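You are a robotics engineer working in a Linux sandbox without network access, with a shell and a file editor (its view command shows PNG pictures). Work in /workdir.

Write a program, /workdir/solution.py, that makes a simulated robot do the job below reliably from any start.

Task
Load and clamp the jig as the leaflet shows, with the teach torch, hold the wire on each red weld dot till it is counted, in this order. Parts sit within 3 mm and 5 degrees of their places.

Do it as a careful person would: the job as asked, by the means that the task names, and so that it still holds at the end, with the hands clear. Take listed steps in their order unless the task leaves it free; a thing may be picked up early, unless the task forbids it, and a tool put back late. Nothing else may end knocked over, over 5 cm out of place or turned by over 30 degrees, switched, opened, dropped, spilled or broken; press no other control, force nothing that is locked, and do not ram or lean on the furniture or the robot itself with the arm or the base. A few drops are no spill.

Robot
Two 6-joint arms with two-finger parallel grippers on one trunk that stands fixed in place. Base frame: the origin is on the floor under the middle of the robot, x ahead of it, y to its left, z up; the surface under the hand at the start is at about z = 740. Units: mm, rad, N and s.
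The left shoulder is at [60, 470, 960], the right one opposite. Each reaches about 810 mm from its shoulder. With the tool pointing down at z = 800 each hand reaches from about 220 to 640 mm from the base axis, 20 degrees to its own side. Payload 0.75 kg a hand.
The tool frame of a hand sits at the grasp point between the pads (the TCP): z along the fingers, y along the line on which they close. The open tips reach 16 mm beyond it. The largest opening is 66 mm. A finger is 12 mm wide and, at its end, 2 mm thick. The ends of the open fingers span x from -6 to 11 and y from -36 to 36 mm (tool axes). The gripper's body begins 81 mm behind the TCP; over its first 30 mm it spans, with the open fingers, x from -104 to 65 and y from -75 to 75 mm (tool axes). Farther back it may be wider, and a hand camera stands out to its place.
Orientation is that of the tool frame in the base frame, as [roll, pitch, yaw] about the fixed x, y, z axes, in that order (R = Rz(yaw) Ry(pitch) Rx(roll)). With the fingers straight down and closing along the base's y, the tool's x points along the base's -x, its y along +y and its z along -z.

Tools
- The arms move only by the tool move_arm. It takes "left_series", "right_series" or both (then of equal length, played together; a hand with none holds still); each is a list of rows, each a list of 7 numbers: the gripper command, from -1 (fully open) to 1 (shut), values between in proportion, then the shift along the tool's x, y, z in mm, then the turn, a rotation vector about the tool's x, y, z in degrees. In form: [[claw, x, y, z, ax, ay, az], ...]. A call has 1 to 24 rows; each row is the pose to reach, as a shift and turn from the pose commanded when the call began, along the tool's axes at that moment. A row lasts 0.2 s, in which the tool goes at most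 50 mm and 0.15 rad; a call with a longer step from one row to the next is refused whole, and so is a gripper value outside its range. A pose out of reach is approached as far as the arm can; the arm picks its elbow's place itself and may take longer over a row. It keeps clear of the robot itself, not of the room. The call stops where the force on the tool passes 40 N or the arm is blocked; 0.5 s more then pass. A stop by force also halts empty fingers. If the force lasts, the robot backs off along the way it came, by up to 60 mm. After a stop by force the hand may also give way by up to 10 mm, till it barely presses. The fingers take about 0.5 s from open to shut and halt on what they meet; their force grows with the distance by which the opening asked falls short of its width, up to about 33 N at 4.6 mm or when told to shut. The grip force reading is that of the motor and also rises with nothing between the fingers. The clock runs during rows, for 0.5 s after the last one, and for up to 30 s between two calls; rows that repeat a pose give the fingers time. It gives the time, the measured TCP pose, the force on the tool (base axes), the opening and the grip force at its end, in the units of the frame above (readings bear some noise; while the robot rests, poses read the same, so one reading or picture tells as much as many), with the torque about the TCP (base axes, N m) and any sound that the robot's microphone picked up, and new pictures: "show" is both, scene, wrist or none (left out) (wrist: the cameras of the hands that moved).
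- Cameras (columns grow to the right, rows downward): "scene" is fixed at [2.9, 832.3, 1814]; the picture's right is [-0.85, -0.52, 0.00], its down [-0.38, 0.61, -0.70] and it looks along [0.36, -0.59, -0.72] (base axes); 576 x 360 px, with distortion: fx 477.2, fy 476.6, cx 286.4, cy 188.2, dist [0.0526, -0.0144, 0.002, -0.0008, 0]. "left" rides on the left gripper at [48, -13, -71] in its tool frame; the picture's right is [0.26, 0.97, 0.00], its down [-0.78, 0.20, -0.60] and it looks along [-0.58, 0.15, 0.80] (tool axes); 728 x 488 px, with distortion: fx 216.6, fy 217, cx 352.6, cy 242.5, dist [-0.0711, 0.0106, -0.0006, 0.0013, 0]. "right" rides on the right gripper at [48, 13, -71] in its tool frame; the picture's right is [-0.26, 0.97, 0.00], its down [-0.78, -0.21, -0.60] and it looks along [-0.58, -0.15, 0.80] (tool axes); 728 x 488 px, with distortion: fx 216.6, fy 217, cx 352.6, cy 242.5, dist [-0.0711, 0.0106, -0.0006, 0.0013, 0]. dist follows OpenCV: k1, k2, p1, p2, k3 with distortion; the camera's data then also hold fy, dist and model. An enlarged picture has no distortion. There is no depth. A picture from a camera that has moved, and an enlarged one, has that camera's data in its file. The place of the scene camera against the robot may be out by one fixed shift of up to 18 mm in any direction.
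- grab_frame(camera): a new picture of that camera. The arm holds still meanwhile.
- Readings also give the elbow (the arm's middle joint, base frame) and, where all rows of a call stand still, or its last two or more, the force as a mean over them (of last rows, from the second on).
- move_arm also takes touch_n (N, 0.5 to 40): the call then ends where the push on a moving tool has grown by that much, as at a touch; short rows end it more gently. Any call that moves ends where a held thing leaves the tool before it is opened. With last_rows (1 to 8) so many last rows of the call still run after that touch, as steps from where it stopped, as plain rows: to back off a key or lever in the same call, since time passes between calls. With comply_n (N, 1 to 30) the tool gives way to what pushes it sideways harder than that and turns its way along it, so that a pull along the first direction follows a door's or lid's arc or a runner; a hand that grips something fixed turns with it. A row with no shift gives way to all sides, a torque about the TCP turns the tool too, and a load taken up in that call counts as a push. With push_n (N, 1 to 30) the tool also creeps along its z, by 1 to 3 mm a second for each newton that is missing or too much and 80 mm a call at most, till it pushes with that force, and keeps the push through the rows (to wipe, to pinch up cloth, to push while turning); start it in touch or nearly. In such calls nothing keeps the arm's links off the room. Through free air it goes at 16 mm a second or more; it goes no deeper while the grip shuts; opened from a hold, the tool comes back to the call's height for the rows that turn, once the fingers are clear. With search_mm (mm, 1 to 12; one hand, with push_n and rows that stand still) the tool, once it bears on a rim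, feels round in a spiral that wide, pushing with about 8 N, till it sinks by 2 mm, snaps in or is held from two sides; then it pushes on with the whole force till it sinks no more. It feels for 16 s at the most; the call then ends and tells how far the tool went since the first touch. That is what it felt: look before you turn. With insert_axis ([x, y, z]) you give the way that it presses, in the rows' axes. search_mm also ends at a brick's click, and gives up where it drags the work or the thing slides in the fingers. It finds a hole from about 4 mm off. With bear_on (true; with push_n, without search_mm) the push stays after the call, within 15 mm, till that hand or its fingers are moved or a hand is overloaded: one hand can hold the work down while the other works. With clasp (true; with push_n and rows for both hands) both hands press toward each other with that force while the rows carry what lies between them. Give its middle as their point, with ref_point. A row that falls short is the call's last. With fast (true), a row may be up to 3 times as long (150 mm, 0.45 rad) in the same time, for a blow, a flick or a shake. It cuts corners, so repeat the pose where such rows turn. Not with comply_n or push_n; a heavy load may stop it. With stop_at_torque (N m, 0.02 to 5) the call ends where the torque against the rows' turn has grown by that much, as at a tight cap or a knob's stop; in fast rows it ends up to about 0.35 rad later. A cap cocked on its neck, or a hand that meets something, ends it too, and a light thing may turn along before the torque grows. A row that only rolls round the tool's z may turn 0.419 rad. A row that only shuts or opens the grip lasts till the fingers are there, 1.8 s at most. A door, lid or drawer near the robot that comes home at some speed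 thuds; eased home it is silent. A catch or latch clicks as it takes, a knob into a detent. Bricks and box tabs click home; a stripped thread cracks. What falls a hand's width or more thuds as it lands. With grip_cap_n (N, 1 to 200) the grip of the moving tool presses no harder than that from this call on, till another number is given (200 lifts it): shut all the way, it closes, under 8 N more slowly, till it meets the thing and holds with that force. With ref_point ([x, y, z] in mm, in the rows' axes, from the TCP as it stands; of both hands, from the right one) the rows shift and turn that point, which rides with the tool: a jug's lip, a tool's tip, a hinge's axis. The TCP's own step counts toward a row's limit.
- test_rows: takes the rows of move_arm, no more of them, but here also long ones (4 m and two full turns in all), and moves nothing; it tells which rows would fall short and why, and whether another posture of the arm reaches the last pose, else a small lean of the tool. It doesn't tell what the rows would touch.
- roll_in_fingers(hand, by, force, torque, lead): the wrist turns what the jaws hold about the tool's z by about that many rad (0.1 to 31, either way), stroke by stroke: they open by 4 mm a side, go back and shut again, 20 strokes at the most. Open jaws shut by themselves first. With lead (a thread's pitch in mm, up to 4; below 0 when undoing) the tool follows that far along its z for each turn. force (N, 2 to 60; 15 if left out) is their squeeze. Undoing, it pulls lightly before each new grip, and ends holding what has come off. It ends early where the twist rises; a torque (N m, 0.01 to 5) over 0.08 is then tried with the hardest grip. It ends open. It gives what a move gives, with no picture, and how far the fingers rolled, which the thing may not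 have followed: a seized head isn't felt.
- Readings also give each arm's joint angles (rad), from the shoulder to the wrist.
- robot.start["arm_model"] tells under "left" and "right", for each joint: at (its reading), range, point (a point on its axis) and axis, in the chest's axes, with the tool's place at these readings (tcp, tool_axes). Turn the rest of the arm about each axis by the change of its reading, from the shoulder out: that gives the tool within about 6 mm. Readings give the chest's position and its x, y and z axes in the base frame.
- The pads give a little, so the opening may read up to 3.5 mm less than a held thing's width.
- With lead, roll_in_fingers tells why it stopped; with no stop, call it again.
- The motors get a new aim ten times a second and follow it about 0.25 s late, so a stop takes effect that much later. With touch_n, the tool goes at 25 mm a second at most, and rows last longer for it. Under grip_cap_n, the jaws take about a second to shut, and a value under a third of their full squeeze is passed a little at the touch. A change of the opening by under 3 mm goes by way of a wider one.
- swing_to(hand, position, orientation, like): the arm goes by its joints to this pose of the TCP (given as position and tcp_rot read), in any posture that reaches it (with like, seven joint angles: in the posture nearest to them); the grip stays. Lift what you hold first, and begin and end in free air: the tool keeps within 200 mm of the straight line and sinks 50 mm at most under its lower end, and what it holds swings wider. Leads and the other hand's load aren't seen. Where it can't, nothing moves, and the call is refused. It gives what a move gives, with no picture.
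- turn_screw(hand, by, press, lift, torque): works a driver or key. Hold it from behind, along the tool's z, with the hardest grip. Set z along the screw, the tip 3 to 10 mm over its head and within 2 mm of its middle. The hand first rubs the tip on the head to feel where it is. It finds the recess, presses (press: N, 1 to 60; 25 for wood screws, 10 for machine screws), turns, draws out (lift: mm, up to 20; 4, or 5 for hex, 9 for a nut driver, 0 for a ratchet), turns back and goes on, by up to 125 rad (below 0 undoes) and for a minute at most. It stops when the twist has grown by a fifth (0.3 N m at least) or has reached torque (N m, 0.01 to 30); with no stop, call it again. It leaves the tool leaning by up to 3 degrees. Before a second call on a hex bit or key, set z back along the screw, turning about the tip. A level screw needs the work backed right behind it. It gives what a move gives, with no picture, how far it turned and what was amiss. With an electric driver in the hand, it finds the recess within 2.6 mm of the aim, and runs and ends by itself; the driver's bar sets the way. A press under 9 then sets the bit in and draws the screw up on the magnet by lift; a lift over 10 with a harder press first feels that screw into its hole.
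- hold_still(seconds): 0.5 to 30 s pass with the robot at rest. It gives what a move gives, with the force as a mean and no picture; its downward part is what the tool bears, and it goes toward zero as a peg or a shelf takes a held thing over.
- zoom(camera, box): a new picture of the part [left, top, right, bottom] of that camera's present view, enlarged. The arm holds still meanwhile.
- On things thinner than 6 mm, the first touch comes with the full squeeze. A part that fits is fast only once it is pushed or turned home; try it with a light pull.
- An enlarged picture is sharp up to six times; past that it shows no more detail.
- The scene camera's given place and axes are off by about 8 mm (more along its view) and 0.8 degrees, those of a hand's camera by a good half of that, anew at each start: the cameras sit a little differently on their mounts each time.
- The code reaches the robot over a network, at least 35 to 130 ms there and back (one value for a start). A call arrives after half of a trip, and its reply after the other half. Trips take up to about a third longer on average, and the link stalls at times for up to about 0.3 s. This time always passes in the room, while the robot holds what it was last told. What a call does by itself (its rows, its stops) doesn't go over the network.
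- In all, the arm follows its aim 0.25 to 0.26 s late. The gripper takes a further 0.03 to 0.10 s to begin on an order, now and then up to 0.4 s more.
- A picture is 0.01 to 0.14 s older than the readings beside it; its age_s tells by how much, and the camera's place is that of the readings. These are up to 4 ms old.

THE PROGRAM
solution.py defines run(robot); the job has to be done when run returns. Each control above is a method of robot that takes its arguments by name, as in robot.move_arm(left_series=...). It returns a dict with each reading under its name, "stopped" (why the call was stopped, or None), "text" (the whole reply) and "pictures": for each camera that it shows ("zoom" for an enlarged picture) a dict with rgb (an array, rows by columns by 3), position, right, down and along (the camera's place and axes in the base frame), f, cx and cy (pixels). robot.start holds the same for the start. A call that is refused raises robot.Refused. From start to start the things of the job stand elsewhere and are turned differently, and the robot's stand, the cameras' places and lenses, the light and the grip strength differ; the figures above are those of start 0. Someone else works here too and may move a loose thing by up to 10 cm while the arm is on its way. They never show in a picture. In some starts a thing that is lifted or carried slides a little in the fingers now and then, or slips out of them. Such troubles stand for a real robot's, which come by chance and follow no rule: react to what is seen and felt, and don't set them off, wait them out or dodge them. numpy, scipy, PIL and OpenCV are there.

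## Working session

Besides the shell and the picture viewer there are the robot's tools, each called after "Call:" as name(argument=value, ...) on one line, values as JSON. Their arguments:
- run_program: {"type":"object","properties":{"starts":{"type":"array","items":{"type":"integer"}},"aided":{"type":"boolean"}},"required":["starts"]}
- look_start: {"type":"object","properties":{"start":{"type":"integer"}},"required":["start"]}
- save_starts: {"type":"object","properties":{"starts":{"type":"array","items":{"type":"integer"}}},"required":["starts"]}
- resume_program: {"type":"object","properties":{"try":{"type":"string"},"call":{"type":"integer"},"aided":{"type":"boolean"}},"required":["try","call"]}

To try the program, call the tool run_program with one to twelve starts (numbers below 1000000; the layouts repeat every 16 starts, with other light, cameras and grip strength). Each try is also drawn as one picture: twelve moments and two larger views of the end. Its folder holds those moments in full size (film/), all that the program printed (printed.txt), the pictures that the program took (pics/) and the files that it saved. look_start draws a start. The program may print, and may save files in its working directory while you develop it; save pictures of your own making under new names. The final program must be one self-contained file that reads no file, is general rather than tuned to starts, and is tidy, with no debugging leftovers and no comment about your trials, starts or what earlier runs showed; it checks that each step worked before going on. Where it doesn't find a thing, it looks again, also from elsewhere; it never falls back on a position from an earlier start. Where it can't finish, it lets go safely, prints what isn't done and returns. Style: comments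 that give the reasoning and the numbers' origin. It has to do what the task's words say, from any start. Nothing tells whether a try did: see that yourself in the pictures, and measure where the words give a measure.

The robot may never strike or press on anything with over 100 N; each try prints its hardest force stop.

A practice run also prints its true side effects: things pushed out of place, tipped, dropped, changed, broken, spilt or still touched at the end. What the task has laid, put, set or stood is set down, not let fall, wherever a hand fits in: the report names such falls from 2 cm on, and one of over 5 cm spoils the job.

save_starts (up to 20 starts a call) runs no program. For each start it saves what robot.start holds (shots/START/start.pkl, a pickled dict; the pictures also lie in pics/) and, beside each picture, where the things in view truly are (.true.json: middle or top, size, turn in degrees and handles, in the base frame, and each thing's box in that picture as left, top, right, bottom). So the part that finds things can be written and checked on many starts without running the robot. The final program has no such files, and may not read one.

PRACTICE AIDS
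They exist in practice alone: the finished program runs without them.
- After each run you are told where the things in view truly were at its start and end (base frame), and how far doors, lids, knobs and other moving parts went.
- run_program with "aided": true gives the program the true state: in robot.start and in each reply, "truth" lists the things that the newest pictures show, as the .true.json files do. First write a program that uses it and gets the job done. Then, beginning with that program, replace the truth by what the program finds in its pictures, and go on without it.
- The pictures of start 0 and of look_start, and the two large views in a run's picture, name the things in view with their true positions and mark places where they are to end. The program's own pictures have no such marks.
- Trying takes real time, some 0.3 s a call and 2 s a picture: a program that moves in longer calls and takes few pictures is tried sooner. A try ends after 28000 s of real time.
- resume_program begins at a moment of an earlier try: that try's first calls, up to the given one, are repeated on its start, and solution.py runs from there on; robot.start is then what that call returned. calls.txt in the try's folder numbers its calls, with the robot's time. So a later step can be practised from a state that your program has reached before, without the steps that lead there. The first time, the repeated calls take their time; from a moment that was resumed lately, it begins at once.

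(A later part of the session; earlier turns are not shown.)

```bash
cd /workdir && cat src/p1_geometry.py src/p2_models.py
```

```text
"""Load and clamp the weld jig, then teach its four weld dots with the torch.

The leaflet's order is: two rails, three cross tubes (marked ones at the ends, marks up),
three pins, four bushes, four clamps. The teach unit adds: wire on the dot, nozzle down, 1 s.

The arms' readings are degrees off, but the fits are half a millimetre. So all work is done in
the jig's frame: each hand picture is matched to a model of the jig, which calibrates the arm
as it goes, and each part is measured before it is gripped and again in the fingers.

Units are mm and degrees. A pose is a 4 x 4 matrix. The jig's frame has its origin on the floor
under the middle of the plate, x away from the robot, y along the rails.
"""
import copy
import itertools

import cv2
import numpy as np
from scipy.optimize import least_squares
from scipy.spatial import ConvexHull
from scipy.spatial.transform import Rotation


# ------------------------------------------------------------------ poses and solids

def shift(x=0.0, y=0.0, z=0.0):
    """A pose, or an array of poses for arrays of numbers; so with turn."""
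    T = np.zeros(np.broadcast(x, y, z).shape + (4, 4)) + np.eye(4)
    T[..., 0, 3], T[..., 1, 3], T[..., 2, 3] = x, y, z
    return T


def turn(axis, degrees):
    i, j = {'x': (1, 2), 'y': (2, 0), 'z': (0, 1)}[axis]
    T = np.zeros(np.shape(degrees) + (4, 4)) + np.eye(4)
    T[..., i, i] = T[..., j, j] = np.cos(np.radians(degrees))
    T[..., j, i] = np.sin(np.radians(degrees))
    T[..., i, j] = -T[..., j, i]
    return T


inverse = np.linalg.inv


def carry(T, points):
    return np.asarray(points, float) @ T[:3, :3].T + T[:3, 3]


def to_pose(step):
    """The pose of six numbers: a shift, then a rotation vector."""
    T = shift(*step[:3])
    T[:3, :3] = cv2.Rodrigues(np.radians(np.array(step[3:], float)))[0]
    return T


def to_step(T):
    return np.r_[T[:3, 3], Rotation.from_matrix(T[:3, :3]).as_rotvec(degrees=True)]


def length(v):
    return np.linalg.norm(v, axis=-1)


def unit(v):
    return v / (length(v)[..., None] + 1e-12)


def heading(v):
    return np.degrees(np.arctan2(v[..., 1], v[..., 0]))


def tilt(v):
    """The angle of a unit vector from straight up."""
    return np.degrees(np.arccos(np.clip(v[..., 2], -1, 1)))


def combinations(*values):
    """One array for each list of values, which together run through all their combinations."""
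    return np.array(np.meshgrid(*values, indexing='ij'), float).reshape(len(values), -1)


# A tone weighs red, green and blue so that a material stands above what is around it.
# Bare metal mirrors its surroundings and has no tone: any change of colour may be its edge.
METAL = (0, 0, 0)
BRASS = (0.6, 0.6, -1.2)
DARK = (-0.8, -0.5, -0.2)
BLUE = (-0.8, -0.3, 1.1)
RED = (0.9, -1.3, 0.3)
SLATE = (-1.0, -0.2, 0.7)
PALE = (-0.2, 0.3, 0.9)


class Solid:
    """A convex body: an obstacle, a thing that hides others and, given a tone, an outline.

    An outline is an array of samples along edges, each of five vectors: the point, the edge's
    direction, the normals of the two faces that meet there, and the tone.
    """

    def __init__(self, corners, tone=None, spacing=5.0):
        corners = np.array(corners, float)
        hull = ConvexHull(corners)
        self.planes = np.unique(hull.equations.round(5) + 0.0, axis=0)
        samples = []
        for i, k in itertools.product(range(len(hull.simplices)), range(3)):
            j = hull.neighbors[i, k]
            one, other = hull.equations[[i, j], :3]
            if i < j and one @ other < 0.9999:
                a, b = corners[np.delete(hull.simplices[i], k)]
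                n = max(1, round(length(b - a) / spacing))
                samples += [(a + (b - a) * (s + 0.5) / n, unit(b - a), one, other, tone or METAL)
                            for s in range(n)]
        samples = np.array(samples, float)
        self.outline = samples if tone else samples[:0]
        points = np.r_[corners, samples[:, 0]]
        self.points = points[np.unique(points // (0.8 * spacing), axis=0, return_index=True)[1]]
        self.low, self.high = corners.min(0), corners.max(0)

    def moved(self, T):
        new = copy.copy(self)
        new.points, new.planes = carry(T, self.points), self.planes @ inverse(T)
        new.low, new.high = new.points.min(0), new.points.max(0)
        if len(self.outline):
            new.outline = carry_outline(T, self.outline)
        return new

    def distance(self, points):
        """Signed; too small beside corners, which errs on the safe side."""
        return (points @ self.planes[:, :3].T + self.planes[:, 3]).max(-1)

    def hides(self, points, eye):
        """Which points lie behind the body. It is shrunk a little so as not to hide itself."""
        rays, hidden = points - eye, np.zeros(len(points), bool)
        offset, radius = (self.low + self.high) / 2 - eye, length(self.high - self.low) / 2
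        near = offset @ offset - (rays @ offset) ** 2 / (rays ** 2).sum(1) < radius ** 2
        rate = rays[near] @ self.planes[:, :3].T + 1e-9
        cross = -(self.planes @ np.r_[eye, 1] + 0.25) / rate
        hidden[near] = (np.where(rate < 0, cross, 0).max(1, initial=0)
                        < np.where(rate > 0, cross, 1).min(1, initial=1))
        return hidden


def moved(solids, T):
    return [solid.moved(T) for solid in solids]


def clearance(ones, others, enough=20.0):
    """The least gap between two sets of solids, or `enough` if it is wider."""
    lows, highs = np.array([[s.low, s.high] for s in others]).reshape(-1, 2, 3).transpose(1, 0, 2)
    for one in ones:
        for i in np.flatnonzero(np.maximum(lows - one.high, one.low - highs).max(1) < max(enough, 0)):
            enough = min(enough, one.distance(others[i].points).min(),
                         others[i].distance(one.points).min())
    return enough


def carry_outline(T, outline):
    out = outline.copy()
    out[:, :4] = outline[:, :4] @ T[:3, :3].T
    out[:, 0] += T[:3, 3]
    return out


def outline_of(solids, marks=()):
    return np.concatenate([solid.outline for solid in solids] + list(marks))


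def box(xs, ys, zs, tone=None, spacing=5.0):
    return Solid(combinations(xs, ys, zs).T, tone, spacing)


def circle(n):
    angles = np.arange(n) * 2 * np.pi / n
    return np.c_[np.cos(angles), np.sin(angles), np.zeros(n)]


def turned(profile, tone=None):
    """A body of revolution about z, from (radius, z) pairs."""
    return Solid(np.concatenate([circle(20) * r + (0, 0, z) for r, z in profile]), tone, 2.5)


def mark(points, outward, tone):
    """The outline of a patch in a level face. Both normals point up and a hair outward."""
    outward = points * 0 + outward
    up = outward * 0.01 + (0, 0, 1)
    return np.stack([points, np.cross((0, 0, 1), outward), up, up, points * 0 + tone], 1)


def ring(centre, radius, tone):
    outward = circle(max(16, int(3 * radius)))
    return mark(outward * radius + centre, outward, tone)


# ------------------------------------------------------------------ the bench and its parts
# All sizes were measured from calibrated close-up pictures.

TABLE, PLATE, FRAME = 740.0, 756.0, 781.0  # heights of the bench, the plate and the loaded frame
QUADRANTS = [(-1, 1), (-1, -1), (1, 1), (1, -1)]


def brass_stop(across_y, face, behind, middle, span, quadrant):
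    """A stop 0.6 mm off a part's side, whose upper 8 mm slope back by 4 mm to lead the part in."""
    profile = [(0, 0), (0, 5.5), (4.1, 13.6), (8.8, 13.6), (8.8, 0)]
    corners = np.array([(face + behind * depth, middle + end * span / 2, PLATE + height)
                        for depth, height in profile for end in (-1, 1)])
    return Solid(corners[:, [1, 0, 2] if across_y else [0, 1, 2]] * (*quadrant, 1), BRASS)


STOPS = [brass_stop(*stop, quadrant) for quadrant in QUADRANTS for stop in [
    (False, 70.6, 1, 110, 22), (False, 44.4, -1, 82, 16), (True, 130.6, 1, 57.5, 18),
    (True, 130.6, 1, 31, 12), (True, 104.4, -1, 31, 12), (True, 13.1, 1, 31, 12)]]
BENCH_TOP = box((-230, 480), (-690, 690), (700, TABLE), spacing=200)
JIG_PLATE = box((-121.1, 121.1), (-174, 174), (TABLE, PLATE), DARK, 8)
CLAMP_BASES = [solid for x, y in QUADRANTS for solid in (
    box((x * 85, x * 111.2), (y * 24.6, y * 59.4), (PLATE, 761.5), PALE),
    box((x * 88, x * 108), (y * 31, y * 53), (761.5, 800)))]
TEACH_UNIT = box((368, 455), (-316, -89), (TABLE, 900), spacing=15)
FIXED = [BENCH_TOP, JIG_PLATE, *STOPS, *CLAMP_BASES, TEACH_UNIT,
         box((-164, 144), (-252, -217), (TABLE, 780), SLATE, 8),  # the empty peg rack
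         box((-15, 115), (-375, -315), (TABLE, 745)),  # the torch's rest, and its two forks
         *[box((x - 4, x + 4), (-373, -317), (745, 862)) for x in (5, 100)]]
BOLTS = [(x * 107.9, y * 161.8, PLATE + 1) for x, y in QUADRANTS]
JIG_OUTLINE = outline_of(FIXED, [*[ring((45 * k - 10, -234.5, 780), 6, DARK) for k in range(-3, 4)],
                                 *[ring((0, y, PLATE), 5, DARK) for y in (-117.5, 0, 117.5)],
                                 *[ring(bolt, 6.4, PALE) for bolt in BOLTS]])


class Kind:
    """The shape of a movable thing.

    Its `spins` are the turns that leave it the same. Its `rests` are the poses in which it stays
    on the level z = 0, the upright one first.
    """

    def __init__(self, name, solids, marks=(), spins=(shift(),), rests=()):
        self.name, self.solids, self.spins = name, solids, np.array(spins)
        self.outline = outline_of(solids, marks)
        self.points = np.concatenate([solid.points for solid in solids])
        self.low, self.high = self.points.min(0), self.points.max(0)
        self.corners = combinations(*zip(self.low, self.high)).T
        self.rests = [shift(z=-carry(T, self.points)[:, 2].min()) @ T for T in rests]


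def patch(middle, half_x, half_y, tone):
    """The outline of a level rectangle."""
    xs, ys = np.arange(2 - half_x, half_x - 1, 2.5), np.arange(1.5 - half_y, half_y - 1, 1.5)
    return np.concatenate([part for side in (-1, 1) for part in (
        mark(combinations(xs, [side * half_y], [0]).T + middle, (0, side, 0), tone),
        mark(combinations([side * half_x], ys, [0]).T + middle, (side, 0, 0), tone))])


def bar_kind(name, half, holes, marks=()):
    """A 25 mm square tube. Its frame lies at its middle, x along it, z through its holes."""
    section = [(a * y, b * z) for y, z in ((12.5, 10.5), (10.5, 12.5)) for a, b in QUADRANTS]
    body = Solid([(x, y, z) for x in (-half, half) for y, z in section], METAL, 3)
    rolls = turn('x', [0, 90, 180, 270])
    faces = [carry_outline(roll, patch((0, 0, 12.5), half, 10.5, PALE)) for roll in rolls]
    faces += [carry_outline(roll, ring((x, 0, 12.5), radius, DARK)) for roll in rolls[::2] for x, radius in holes]
    spins = [turn('z', yaw) @ turn('x', roll) for roll in ([0] if marks else [0, 180]) for yaw in (0, 180)]
    return Kind(name, [body], [*faces, *marks], spins, [*rolls, *turn('y', [-90, 90])])


def peg_kind(name, head, stem, marks, lying):
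    """Its frame lies under its head, z up its axis. It stands, lies, or stands on its head."""
    return Kind(name, [head, stem], marks, turn('z', np.arange(0, 360, 12)), turn('y', [0, lying, 180]))


DOT = 40.5  # from the middle of a marked tube
RAIL = bar_kind('rail', 130, [(-82, 6.3), (82, 6.3)])
PLAIN = bar_kind('plain tube', 44.5, [(0, 5.3)])
MARKED = bar_kind('marked tube', 44.5, [(0, 5.3)], [ring((x, 0, 12.5), 3.5, RED) for x in (-DOT, DOT)]
                  + [patch((x, 0, 12.5), 1, 9, RED) for x in (-33, 33)])
PIN = peg_kind('pin', turned([(8, 0), (10, 2), (10, 19), (8, 21)], BLUE),
               turned([(3.5, -37), (5, -34), (5, 0)], METAL), [ring((0, 0, 21), 8, PALE)], 82)
BUSH = peg_kind('bush', turned([(9, 0), (10, 1.2), (10, 11.6), (9.6, 12)], METAL),
                turned([(4.7, -24), (6, -22), (6, 0)], METAL),
                [ring((0, 0, 11.8), 9.9, PALE), ring((0, 0, 12), 3.8, METAL)], 80)
BARS, PEGS = (RAIL, MARKED, PLAIN), (PIN, BUSH)

# The parts' places in the leaflet's order, far ones first so that no hand reaches over a part.
SLOTS = [*[(RAIL, shift(x, 0, PLATE + 12.5) @ turn('z', 90)) for x in (57.5, -57.5)],
         *[(kind, shift(0, y, PLATE + 12.5)) for kind, y in ((MARKED, 117.5), (PLAIN, 0), (MARKED, -117.5))],
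         *[(PIN, shift(0, y, FRAME)) for y in (117.5, 0, -117.5)],
         *[(BUSH, shift(x, y, FRAME)) for y in (82, -82) for x in (57.5, -57.5)]]

# The leaflet is a board that leans back, behind the jig. Its frame lies at the middle of its foot.
LEAFLET = Kind('leaflet', [
    Solid([(x + thick, y, z) for x, z in ((0, 3), (146, 265)) for thick in (0, 2) for y in (-210, 210)], PALE, 12),
    Solid([(x, y, z) for x, z in ((5, 0), (150, 260), (195, 0)) for y in (-208, 208)], spacing=20)])

# A clamp's lever is one rigid L. Its frame lies at the pivot: x along the bar, z up the handle.
LEVER = Kind('clamp', [
    turned([(8.5, 26), (8.5, 66)], RED).moved(shift(x=-6)), box((-10, -2), (-4, 4), (0, 26)),
    box((-6, 46), (-4, 4), (-5, 6)), turned([(8.5, -11), (8.5, -5)]).moved(shift(x=40.5))])
LEVER_OPEN = 100


def lever_pose(quadrant, angle):
    x, y = quadrant
    return shift(98 * x, 42 * y, 792) @ turn('z', 90 + 90 * x) @ turn('y', -angle)


# The torch's frame lies in its handle, x toward the cable. The wire's z points back up the nozzle.
TORCH_AT_REST = shift(40, -345, 858)
WIRE = shift(-153.5, 0, -99) @ turn('y', 30)
TORCH = Kind('torch', [
    Solid([(x, a * y, b * z) for x in (-45, 75) for y, z in ((14, 10), (9, 15))
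           for a, b in QUADRANTS], BLUE, 3),
    turned([(14, -61), (14, -45)], BRASS).moved(turn('y', 90)),
    turned([(13, 75), (7, 103.5)], DARK).moved(turn('y', 90)),
    turned([(6, 7), (9, 25), (9, 55)], RED).moved(WIRE),
    Solid([(x, y, z) for y in (-8, 8) for x, z in (
        (-61, 8), (-61, -8), (-88, 5), (-112, -12), (-134, -47), (-118, -56))])])


class Thing:
    """A movable thing where it is believed to be. `done` marks one that sits in its place."""

    def __init__(self, kind, pose):
        self.kind, self.done = kind, False
        self.put(pose)

    def put(self, pose):
        self.pose, self.place = pose, pose[:3, 3]
        self.solids = moved(self.kind.solids, pose)


# The hand, in the tool's frame. A finger's y counts from half the opening.
FINGER_TIPS = np.array([3.5, 0, 16])
FINGER = Solid([(x, y, z) for z, xs, ys in [
    (16.3, (-1.5, 8.4), (0, 1.8)), (-25, (-16, 17), (4, 19.6)), (-55, (-26, 32), (5, 26)),
    (-81, (-26, 30), (5, 26))] for x in xs for y in ys])
FINGER_END = Solid([(x, y, z) for z, xs, ys in [
    (16.8, (-1.5, 8.44), (0.08, 1.84)), (-25, (-15.95, 16.95), (3.96, 19.63))]
    for x in xs for y in ys], DARK, 1.5)
HAND_BODY = [box((-22, 22), (-77, 77), (-111, -81), spacing=10),  # the fingers' slide
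             box((-32, 32), (-32, 32), (-235, -111), spacing=15),
             box((-112, -32), (-25, 25), (-135, -88), spacing=10),  # a bracket
             box((22, 68), (-26, 26), (-110, -73), spacing=10)]  # the camera


def finger_pair(finger, opening):
    return [finger.moved(np.diag([1, side, 1, 1]) @ shift(y=opening / 2)) for side in (-1, 1)]


def hand_solids(opening):
    return finger_pair(FINGER, opening) + HAND_BODY
```

```bash
cd /workdir && cat src/p3_vision.py src/p4_parts.py
```

```text
# ------------------------------------------------------------------ pictures

def sample(image, pixels):
    pixels = pixels.astype(np.float32)
    return cv2.remap(image, pixels[..., 0], pixels[..., 1], cv2.INTER_LINEAR,
                     borderMode=cv2.BORDER_REPLICATE)


class View:
    """A picture, its camera's pose, and the solids of the hand that stand in its way."""

    def __init__(self, picture):
        self.rgb = np.asarray(picture['rgb'], np.float32)
        self.size = np.array(self.rgb.shape[1::-1])
        self.focal = np.array([picture['f'], picture.get('fy', picture['f'])])
        self.middle = np.array([picture['cx'], picture['cy']]) - 0.5  # given from the pixel's corner
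        self.dist = np.array(picture.get('dist', np.zeros(5)), float)
        self.pose = shift(*picture['position'])
        axes = np.array([picture['right'], picture['down'], picture['along']]).T
        self.pose[:3, :3] = Rotation.from_matrix(axes).as_matrix()
        self.hand = []

    @property
    def eye(self):
        return self.pose[:3, 3]

    def project(self, points):
        seen = carry(inverse(self.pose), points)
        x, y = (np.clip(seen[..., k] / np.maximum(seen[..., 2], 1e-3), -9, 9) for k in (0, 1))
        k1, k2, p1, p2, k3 = self.dist
        r2 = x * x + y * y
        gain = 1 + r2 * (k1 + r2 * (k2 + r2 * k3))
        bent = np.stack([x * gain + 2 * p1 * x * y + p2 * (r2 + 2 * x * x),
                         y * gain + 2 * p2 * x * y + p1 * (r2 + 2 * y * y)], -1)
        return bent * self.focal + self.middle

    def rays(self, pixels):
        flat = ((np.array(pixels, float) - self.middle) / self.focal).reshape(-1, 1, 2)
        flat = cv2.undistortPointsIter(flat, np.eye(3), self.dist, None, None, (3, 40, 1e-7))
        return unit(np.c_[flat[:, 0], np.ones(len(flat))]) @ self.pose[:3, :3].T

    def on_level(self, pixels, z):
        rays = self.rays(pixels)
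        return self.eye + rays * ((z - self.eye[2]) / np.minimum(rays[:, 2], -1e-3))[:, None]

    def frames(self, points):
        pixels = self.project(points)
        return ((pixels > 3) & (pixels < self.size - 4)).all(-1)

    def shows(self, points, solids):
        shown = self.frames(points)
        for solid in self.hand + solids:
            shown[shown] = ~solid.hides(points[shown], self.eye)
        return shown

    def contour(self, outline, solids):
        """The samples that this camera sees as a silhouette or as a ring, about 2 px apart."""
        sight = unit(self.eye - outline[:, 0])
        one, other = (outline[:, 2] * sight).sum(1), (outline[:, 3] * sight).sum(1)
        lit = (outline[:, 4] != PALE).any(1) | (outline[:, 2, 2] > 0.6)  # metal is pale only from above
        outline = outline[(one * other < 0) | ((one == other) & (one > 0.15) & lit)]
        outline = outline[self.shows(outline[:, 0], solids)]
        cells = (self.project(outline[:, 0]) / 2).astype(int)
        return outline[np.unique(cells, axis=0, return_index=True)[1]]

    def linearise(self, contour, about):
        """Pixels, outward normals, and how the pixels move with a step of the frame `about`."""
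        points = contour[:, 0]
        pixels = self.project(points)
        slope = np.stack([self.project(points + e * 0.01) - pixels for e in np.eye(3)], -1) * 100
        normals = unit(np.einsum('nij,nj->ni', slope, contour[:, 1]))[:, ::-1] * (1, -1)
        outward = np.einsum('nij,nj->ni', slope, contour[:, 2] + contour[:, 3])
        flat = (contour[:, 2] == contour[:, 3]).all(1)
        outward[flat] = np.einsum('nij,nj->ni', slope, np.cross(contour[:, 1], contour[:, 2]))[flat]
        normals *= np.sign((normals * outward).sum(1))[:, None]
        axes, arms = about[:3, :3].T, points - about[:3, 3]
        motion = [arms * 0 + a for a in axes] + [np.radians(np.cross(a, arms)) for a in axes]
        return pixels, normals, slope @ np.stack(motion, -1)


def edge_strength(fall, tones):
    """How strongly a fall of colour, from inside to outside, speaks for an edge of these tones."""
    return np.where(tones.any(-1), np.maximum((fall * tones).sum(-1), 0), length(fall) * 0.7)


def search(view, contour, about, spread):
    """The step of `about` that lays a contour best on edges: a grid over 3 sigma of `spread`."""
    contour = contour[::1 + len(contour) // 160]
    pixels, normals, motion = view.linearise(contour, about)
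    root = np.linalg.cholesky(spread)
    _, sizes, ways = np.linalg.svd((motion @ root).reshape(-1, 6) / np.sqrt(len(contour)),
                                   full_matrices=False)
    pitch = 1.2
    while np.prod(2 * np.round(3 * sizes / pitch) + 1) > 6000:
        pitch *= 1.15
    counts = np.round(3 * sizes / pitch).astype(int)
    grid = combinations(*[np.arange(-n, n + 1) * 3 / max(n, 1) for n in counts]).T
    steps = grid @ ways @ root.T
    places = pixels + (steps @ motion.reshape(-1, 6).T).reshape(len(steps), -1, 2)
    smooth, half = cv2.GaussianBlur(view.rgb, (0, 0), 0.6 * pitch), normals * pitch
    strength = edge_strength(sample(smooth, places - half) - sample(smooth, places + half),
                             contour[:, 4].astype(np.float32))
    # Saturating, so that many faint edges count for more than a few glaring ones.
    score = (strength / (strength + 25)).mean(1) * (1 - 0.012 * (grid ** 2).sum(1))
    return steps[score.argmax()], score.max(), pitch


class Match:
    """A fitted step, what the picture says of it, and the share of the contour found on edges."""

    def __init__(self, step=np.zeros(6), information=np.zeros((6, 6)), count=0, share=0.0):
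        self.step, self.information, self.count, self.share = step, information, count, share
        # Even a wrong outline finds some edge for half of its samples.
        self.evidence = count * (1 - 0.55 / share) if count else -np.inf


def match(view, outline, own, others, about, spread):
    """Fit an outline to the picture by a step of the frame `about`, of covariance `spread`.

    The solids `own` move with the outline, `others` stay; both may hide parts of it.
    """
    def contour_at(step):
        T = about @ to_pose(step) @ inverse(about)
        seen = view.contour(carry_outline(T, outline), moved(own, T) + others)
        return carry_outline(inverse(T), seen)

    contour = contour_at(np.zeros(6))
    if len(contour) < 10:
        return Match()
    step, _, pitch = search(view, contour, about, spread)
    prior = np.linalg.inv(spread)
    for k, reach in enumerate([2 + 1.5 * pitch, 2 + pitch, 3, 2.5, 2, 2, 2]):
        if k in (0, 3):
            contour = contour_at(step)
            if len(contour) < 10:
                return Match()
        frame = about @ to_pose(step)
        pixels, normals, motion = view.linearise(carry_outline(frame @ inverse(about), contour), frame)
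        across = np.arange(-reach - 1, reach + 1.01, 0.25)
        colours = sample(view.rgb, pixels[:, None] + across[:, None] * normals[:, None])
        strength, across = edge_strength(colours[:, :-6] - colours[:, 6:], contour[:, 4:]), across[3:-3]
        peak = (strength[:, 1:-1] >= strength[:, :-2]) & (strength[:, 1:-1] > strength[:, 2:])
        strength, across = strength[:, 1:-1], across[1:-1]
        best = (strength * peak * np.exp(-(across / reach) ** 2)).argmax(1)
        top = (strength * peak)[np.arange(len(best)), best]
        crest = np.maximum(strength - 0.75 * top[:, None], 1e-9) * (abs(across - across[best, None]) < 1.1)
        miss = crest @ across / crest.sum(1)
        # Grain is about 4 grey levels; a clear edge is good to 0.6 px; far misses are other things.
        weight = top ** 2 / (top ** 2 + 12 ** 2) / (1 + (miss / (0.3 * reach)) ** 2) ** 2 / 0.6 ** 2
        slope = np.einsum('ni,nij->nj', normals, motion)
        information = slope.T * weight @ slope
        change = np.linalg.solve(information + prior, slope.T * weight @ miss - prior @ step)
        step = to_step(to_pose(step) @ to_pose(change))
    found = (top > 8) & (abs(miss) < 0.9)
    return Match(step, information, found.sum(), found.mean())


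def blobs(mask, least):
    _, _, stats, centres = cv2.connectedComponentsWithStats(mask.astype(np.uint8))
    return centres[1:][stats[1:, cv2.CC_STAT_AREA] >= least]


def brass_blobs(view):
    """Brass lacks blue far more than the bench's wood does, and has more green than the red grips."""
    red, green, blue = np.moveaxis(view.rgb, 2, 0)
    return blobs(((green - blue) / (green + blue + 20) > 0.27) & (green > 0.55 * red), 5)


def from_above(view, z, xs, ys):
    """The picture laid on the level z: rows run along x, columns along y."""
    points = combinations(xs, ys, [z]).T
    return sample(view.rgb, view.project(points).reshape(len(xs), len(ys), 2)), points


def jig_guesses(view):
    """Places in the robot's frame at which the picture shows the stops' pattern, best first."""
    xs, ys = np.arange(100, 900, 2.0), np.arange(-700, 700, 2.0)
    _, green, blue = np.moveaxis(from_above(view, PLATE + 7, xs, ys)[0], 2, 0)
    pattern = np.zeros((101, 161), np.float32)
    for stop in STOPS:
        (i, j), (k, l) = np.round([stop.low[:2] / 2, stop.high[:2] / 2]).astype(int) + (50, 80)
        pattern[i:k + 1, j:l + 1] = 1
    score = cv2.matchTemplate((green - blue) / (green + blue + 20),
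                              cv2.GaussianBlur(pattern, (0, 0), 1.5), cv2.TM_CCOEFF_NORMED)
    return [shift(xs[i + 50], ys[j + 80]) for i, j in peaks(score, 15, 0.15)[:3]]


def peaks(score, apart, least):
    """The cells of a map's local maxima, highest first."""
    highest = cv2.dilate(score, np.ones((2 * apart + 1,) * 2, np.uint8))
    cells = np.argwhere((score == highest) & (score > least))
    return cells[np.argsort(-score[tuple(cells.T)])]


def align_with_stops(view):
    """Correct a camera's pose that is degrees off: each two blobs vote for a turn onto two stops."""
    stops, pixels = np.array([stop.points.mean(0) for stop in STOPS]), brass_blobs(view)
    if len(pixels) < 8:
        return False
    seen, known, ranges = view.rays(pixels), unit(stops - view.eye), length(stops - view.eye)
    pairs = np.argwhere(seen @ known.T > np.cos(np.radians(10)))
    if len(pairs) < 8:
        return False
    drawn = pairs[np.random.default_rng(0).integers(len(pairs), size=(2, 60000))]
    a, b = seen[drawn[..., 0]], known[drawn[..., 1]]
    alike = np.flatnonzero(abs(length(a[0] - a[1]) - length(b[0] - b[1])) < 0.08 * length(b[0] - b[1]))

    def axes(rays):
        middle, across = unit(rays[0] + rays[1]), unit(rays[0] - rays[1])
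        return np.stack([middle, across, np.cross(middle, across)], -1)[alike[:3000]]

    cosines = seen @ axes(a) @ axes(b).transpose(0, 2, 1) @ known.T
    misses = np.sqrt(np.maximum(2 - 2 * cosines.max(1), 0)) * ranges
    best = np.maximum(1 - misses / 8, 0).sum(1).argmax()
    hit = misses[best] < 7
    if hit.sum() < 8:
        return False
    before, pixels = view.pose, pixels[cosines[best].argmax(0)[hit]]

    def residuals(step):
        view.pose = before @ to_pose(step)
        return np.r_[(view.project(stops[hit]) - pixels).ravel(), step[:3] / 10]

    residuals(least_squares(residuals, np.zeros(6), loss='soft_l1', x_scale=[5] * 3 + [1] * 3).x)
    return True


def sigmas(*values):
    return np.diag(np.square(values, dtype=float))


def locate_camera(view, others, spread):
    """Fit a camera to the jig. Gives the match, its step now being the camera's own, or None."""
    before = view.pose
    for rough in (False, True):
        view.pose = before
        # A grid search is sure up to about a degree; beyond that the blobs come first.
        if align_with_stops(view) if rough else spread.diagonal()[3:].max() < 1:
            fit = match(view, JIG_OUTLINE, FIXED, others, view.pose,
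                        sigmas(3, 3, 3, 0.6, 0.6, 0.4) if rough else spread)
            if fit.share > 0.6 and fit.count > 60:
                view.pose = view.pose @ inverse(to_pose(fit.step))
                fit.step = to_step(inverse(before) @ view.pose)
                return fit
    view.pose = before
    return None


def measure(view, kind, pose, others, about, spread):
    """Fit a thing that is thought to be at a pose. The match's `pose` is where it is seen."""
    fit = match(view, carry_outline(pose, kind.outline), moved(kind.solids, pose), others, about, spread)
    fit.pose = about @ to_pose(fit.step) @ inverse(about) @ pose
    return fit


# ------------------------------------------------------------------ recognising parts

SURE = 0.72  # the share of an outline that has to lie on edges
# Pale things that are no parts; the last are the plate's bolts and label, and the rack's screws.
DECOYS = [TEACH_UNIT, *CLAMP_BASES, *[turned([(9, 0), (9, 6)]).moved(shift(*bolt)) for bolt in BOLTS],
          box((-118, -88), (62, 150), (PLATE, PLATE + 1), spacing=20),
          box((-186, 166), (-246, -223), (TABLE, TABLE + 8), spacing=50)]


def rested(kind, pose):
    """The nearest pose in which a part rests on the bench or on the plate."""
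    rest = max(kind.rests, key=lambda rest: rest[2, :3] @ pose[2, :3])
    level = PLATE if JIG_PLATE.distance(np.r_[pose[:2, 3], TABLE + 8]) < 0 else TABLE
    return shift(*pose[:2, 3], level) @ turn('z', heading((pose @ inverse(rest))[:3, 0])) @ rest


def levelled(kind, pose):
    """A peg looks the same however it is spun. When it leans, its y is kept level."""
    if kind in PEGS and 10 < tilt(pose[:3, 2]) < 170:
        return shift(*pose[:3, 3]) @ turn('z', heading(pose[:3, 2])) @ turn('y', tilt(pose[:3, 2]))
    return pose


def distance_between(kind, one, other):
    """How far a part's ends are apart in two poses; for a bar, those of its top face."""
    ends = [(0, 0, 0), (0, 0, kind.high[2])] if kind in PEGS else [kind.high * (x, 0, 1) for x in (-1, 1)]
    return min(length(carry(one @ spin, ends) - carry(other, ends)).max() for spin in kind.spins)


def has_colour(view, kind, pixels):
    """Pins are blue. The other parts are grey from above, and about as bright as the wood is red."""
    red, _, blue = np.moveaxis(sample(view.rgb, pixels), -1, 0)
    if kind is PIN:
        return blue > 1.8 * red + 20
    reds, _, blues = view.rgb[::8, ::8].reshape(-1, 3).T
    wood = (blues < 0.7 * reds) & (blues > 0.3 * reds) & (reds > 60)
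    return (blue > 0.78 * red) & (red > 0.7 * np.median(np.r_[reds[wood], 160]))


def unexplained(view, points, known):
    """Which of the sight lines through these points come down to the bench past all that is known."""
    rays = points - view.eye
    return view.shows(view.eye + rays * (TABLE + 1 - view.eye[2]) / rays[:, 2:], known + DECOYS)


def colour_map(view, kind, known):
    """Where that colour shows on nothing known, in 2 mm cells at the height of a lying bar's top."""
    xs, ys = np.arange(-300, 380, 2.0), np.arange(-720, 720, 2.0)
    points = combinations(xs, ys, [TABLE + 25]).T.reshape(len(xs), len(ys), 3)
    found = has_colour(view, kind, view.project(points))
    found[found] = unexplained(view, points[found], known)
    return found.astype(np.float32), points


def peg_suspects(view, kind, known):
    """Points on the sight lines of patches that could be a peg's head."""
    found, points = colour_map(view, kind, known)
    found = cv2.morphologyEx(found, cv2.MORPH_CLOSE, np.ones((3, 3)))
    _, _, stats, centres = cv2.connectedComponentsWithStats(found.astype(np.uint8))
    sized = (stats[:, 4] >= 12) & (stats[:, 2:4].max(1) < 30) & (stats[:, 4] > 2 * stats[:, 2:4].max(1))
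    return [points[[round(row)], round(column)] for column, row in centres[sized][np.argsort(-stats[sized, 4])]]


def bar_suspects(view, kind, known):
    """The ends of strips of a bar's size: pale inside, and not so beside them or beyond either end."""
    found, points = colour_map(view, kind, known)
    half = kind.high[0]
    cells = np.arange(-int(half / 2) - 10, int(half / 2) + 11) * 2.0
    x, y = np.meshgrid(cells, cells, indexing='ij')
    ways, scores = circle(180)[:90], []
    for way in ways:
        along, across = x * way[0] + y * way[1], abs(y * way[0] - x * way[1])
        inside, beside, *ends = [
            cv2.filter2D(found, -1, np.float32(area / area.sum()), borderType=cv2.BORDER_CONSTANT) for area in (
                (abs(along) < half) & (across < 10), (abs(along) < half) & (abs(across - 16) < 2),
                (abs(along - half - 12) < 5) & (across < 10), (abs(along + half + 12) < 5) & (across < 10))]
        scores.append(inside - 0.5 * beside - 0.6 * np.maximum(*ends))
    best = np.argmax(scores, 0)
    return [points[i, j] + np.outer((-half, half), ways[best[i, j]])
            for i, j in peaks(np.max(scores, 0), 10, 0.5)[:6]]


def peg_poses(kind, eye, ends):
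    """Poses with the head on this sight line: first standing, then in every rest, then propped up."""
    head = kind.solids[0].high * (0, 0, 1)

    def on_line(rest, yaw, level):
        pose = shift(z=level) @ turn('z', yaw) @ rest
        anchor = carry(pose, head / 2) + (head / 2 if kind is BUSH else 0)  # only a bush's top is pale
        return shift(*eye + (ends[0] - eye) * (eye - anchor)[2] / (eye - ends[0])[2] - anchor) @ pose

    upright, lying, inverted = kind.rests
    fallen = [(inverted, 0)] + [(lying, yaw) for yaw in range(0, 360, 20)]
    yield [on_line(upright, 0, level) for level in (TABLE, PLATE)]
    yield [on_line(*way, level) for way in fallen for level in (TABLE, PLATE)]
    yield [on_line(*way, level) for way in fallen + [(upright, 0)] for level in (PLATE + 12, FRAME)]


def bar_poses(kind, eye, ends):
    """Poses with the top's ends on these sight lines: on the bench, rolled over, then propped up."""
    def on_lines(levels, roll):
        a, b = eye + (ends - eye) * ((eye[2] - 25 - np.array(levels)) / (eye - ends)[:, 2])[:, None]
        top = shift(*(a + b) / 2) @ turn('z', heading(b - a)) @ turn('y', tilt(unit(b - a)) - 90)
        return top @ turn('x', roll % 90 - 90 * (roll % 90 > 45)) @ shift(z=-12.5) @ turn('x', 90 * round(roll / 90))

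    yield [on_lines((TABLE, TABLE), roll) for roll in (0, 90, 180, 270)]
    heights = combinations(*[np.arange(TABLE, TABLE + 61, 15)] * 2).T
    yield [on_lines(levels, roll) for levels in heights for roll in (0, 90)]
    yield [on_lines(levels, roll) for levels in heights for roll in (-25, 25)]


def best_fit(view, kind, poses, others):
    """Fit a part from each of these poses, both resting level and askew, and give the best match."""
    size = np.degrees(1 / np.maximum(length(kind.corners[:, None] * (1 - np.eye(3))).max(0), 25))  # per mm
    fits = []
    for pose in poses:
        rest = rested(kind, pose)
        if distance_between(kind, pose, rest) < 7:
            # It may seem a little high or tilted, since the camera's pose is no better than that.
            fits.append(measure(view, kind, rest, others, shift(*rest[:3, 3]), sigmas(4, 4, 2.5, 0.7, 0.7, 3 * size[2])))
            fits[-1].evidence += 4  # the likelier case
        fits.append(measure(view, kind, pose, others, pose, sigmas(4, 4, 4, *4 * size)))
    best = max(fits, key=lambda fit: fit.evidence)
    if kind in BARS:  # which face is up shows only in the holes and marks
        for pose in best.pose @ turn('x', [90, 180, 270]):
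            fit = measure(view, kind, pose, others, pose, sigmas(1, 1, 1, 0.3, 0.3, 0.3))
            best = fit if fit.evidence > best.evidence + 4 else best
    return best


def identify(view, kinds, ends, others):
    """The part of one of these kinds that a suspect is, or None."""
    poses_of, found = peg_poses if kinds[0] in PEGS else bar_poses, []
    for poses in poses_of(kinds[0], view.eye, ends):
        found += [(best_fit(view, kind, poses, others), kind) for kind in kinds]
        # Marks down, a marked tube looks like the plain one: that has the first claim.
        fit, kind = max(found, key=lambda pair: pair[0].evidence + 5 * (pair[1] is PLAIN))
        if fit.share > 0.85:
            break
    if fit.share > SURE and fit.count > 30 and BENCH_TOP.distance(np.r_[fit.pose[:2, 3], TABLE - 1]) < 0:
        return Thing(kind, levelled(kind, fit.pose))
    return None


def is_gone(view, part, others):
    """Whether the place of a part's top is in plain view and lacks its colour."""
    body = part.solids[0]
    top = body.points[body.points[:, 2] > body.high[2] - 3]
    top = 0.7 * top + 0.3 * top.mean(0)
    near = length(part.place - view.eye) < 320 and tilt(unit(view.eye - part.place)) < 50
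    return near and view.shows(top, others).all() and not has_colour(view, part.kind, view.project(top)[None]).any()
```

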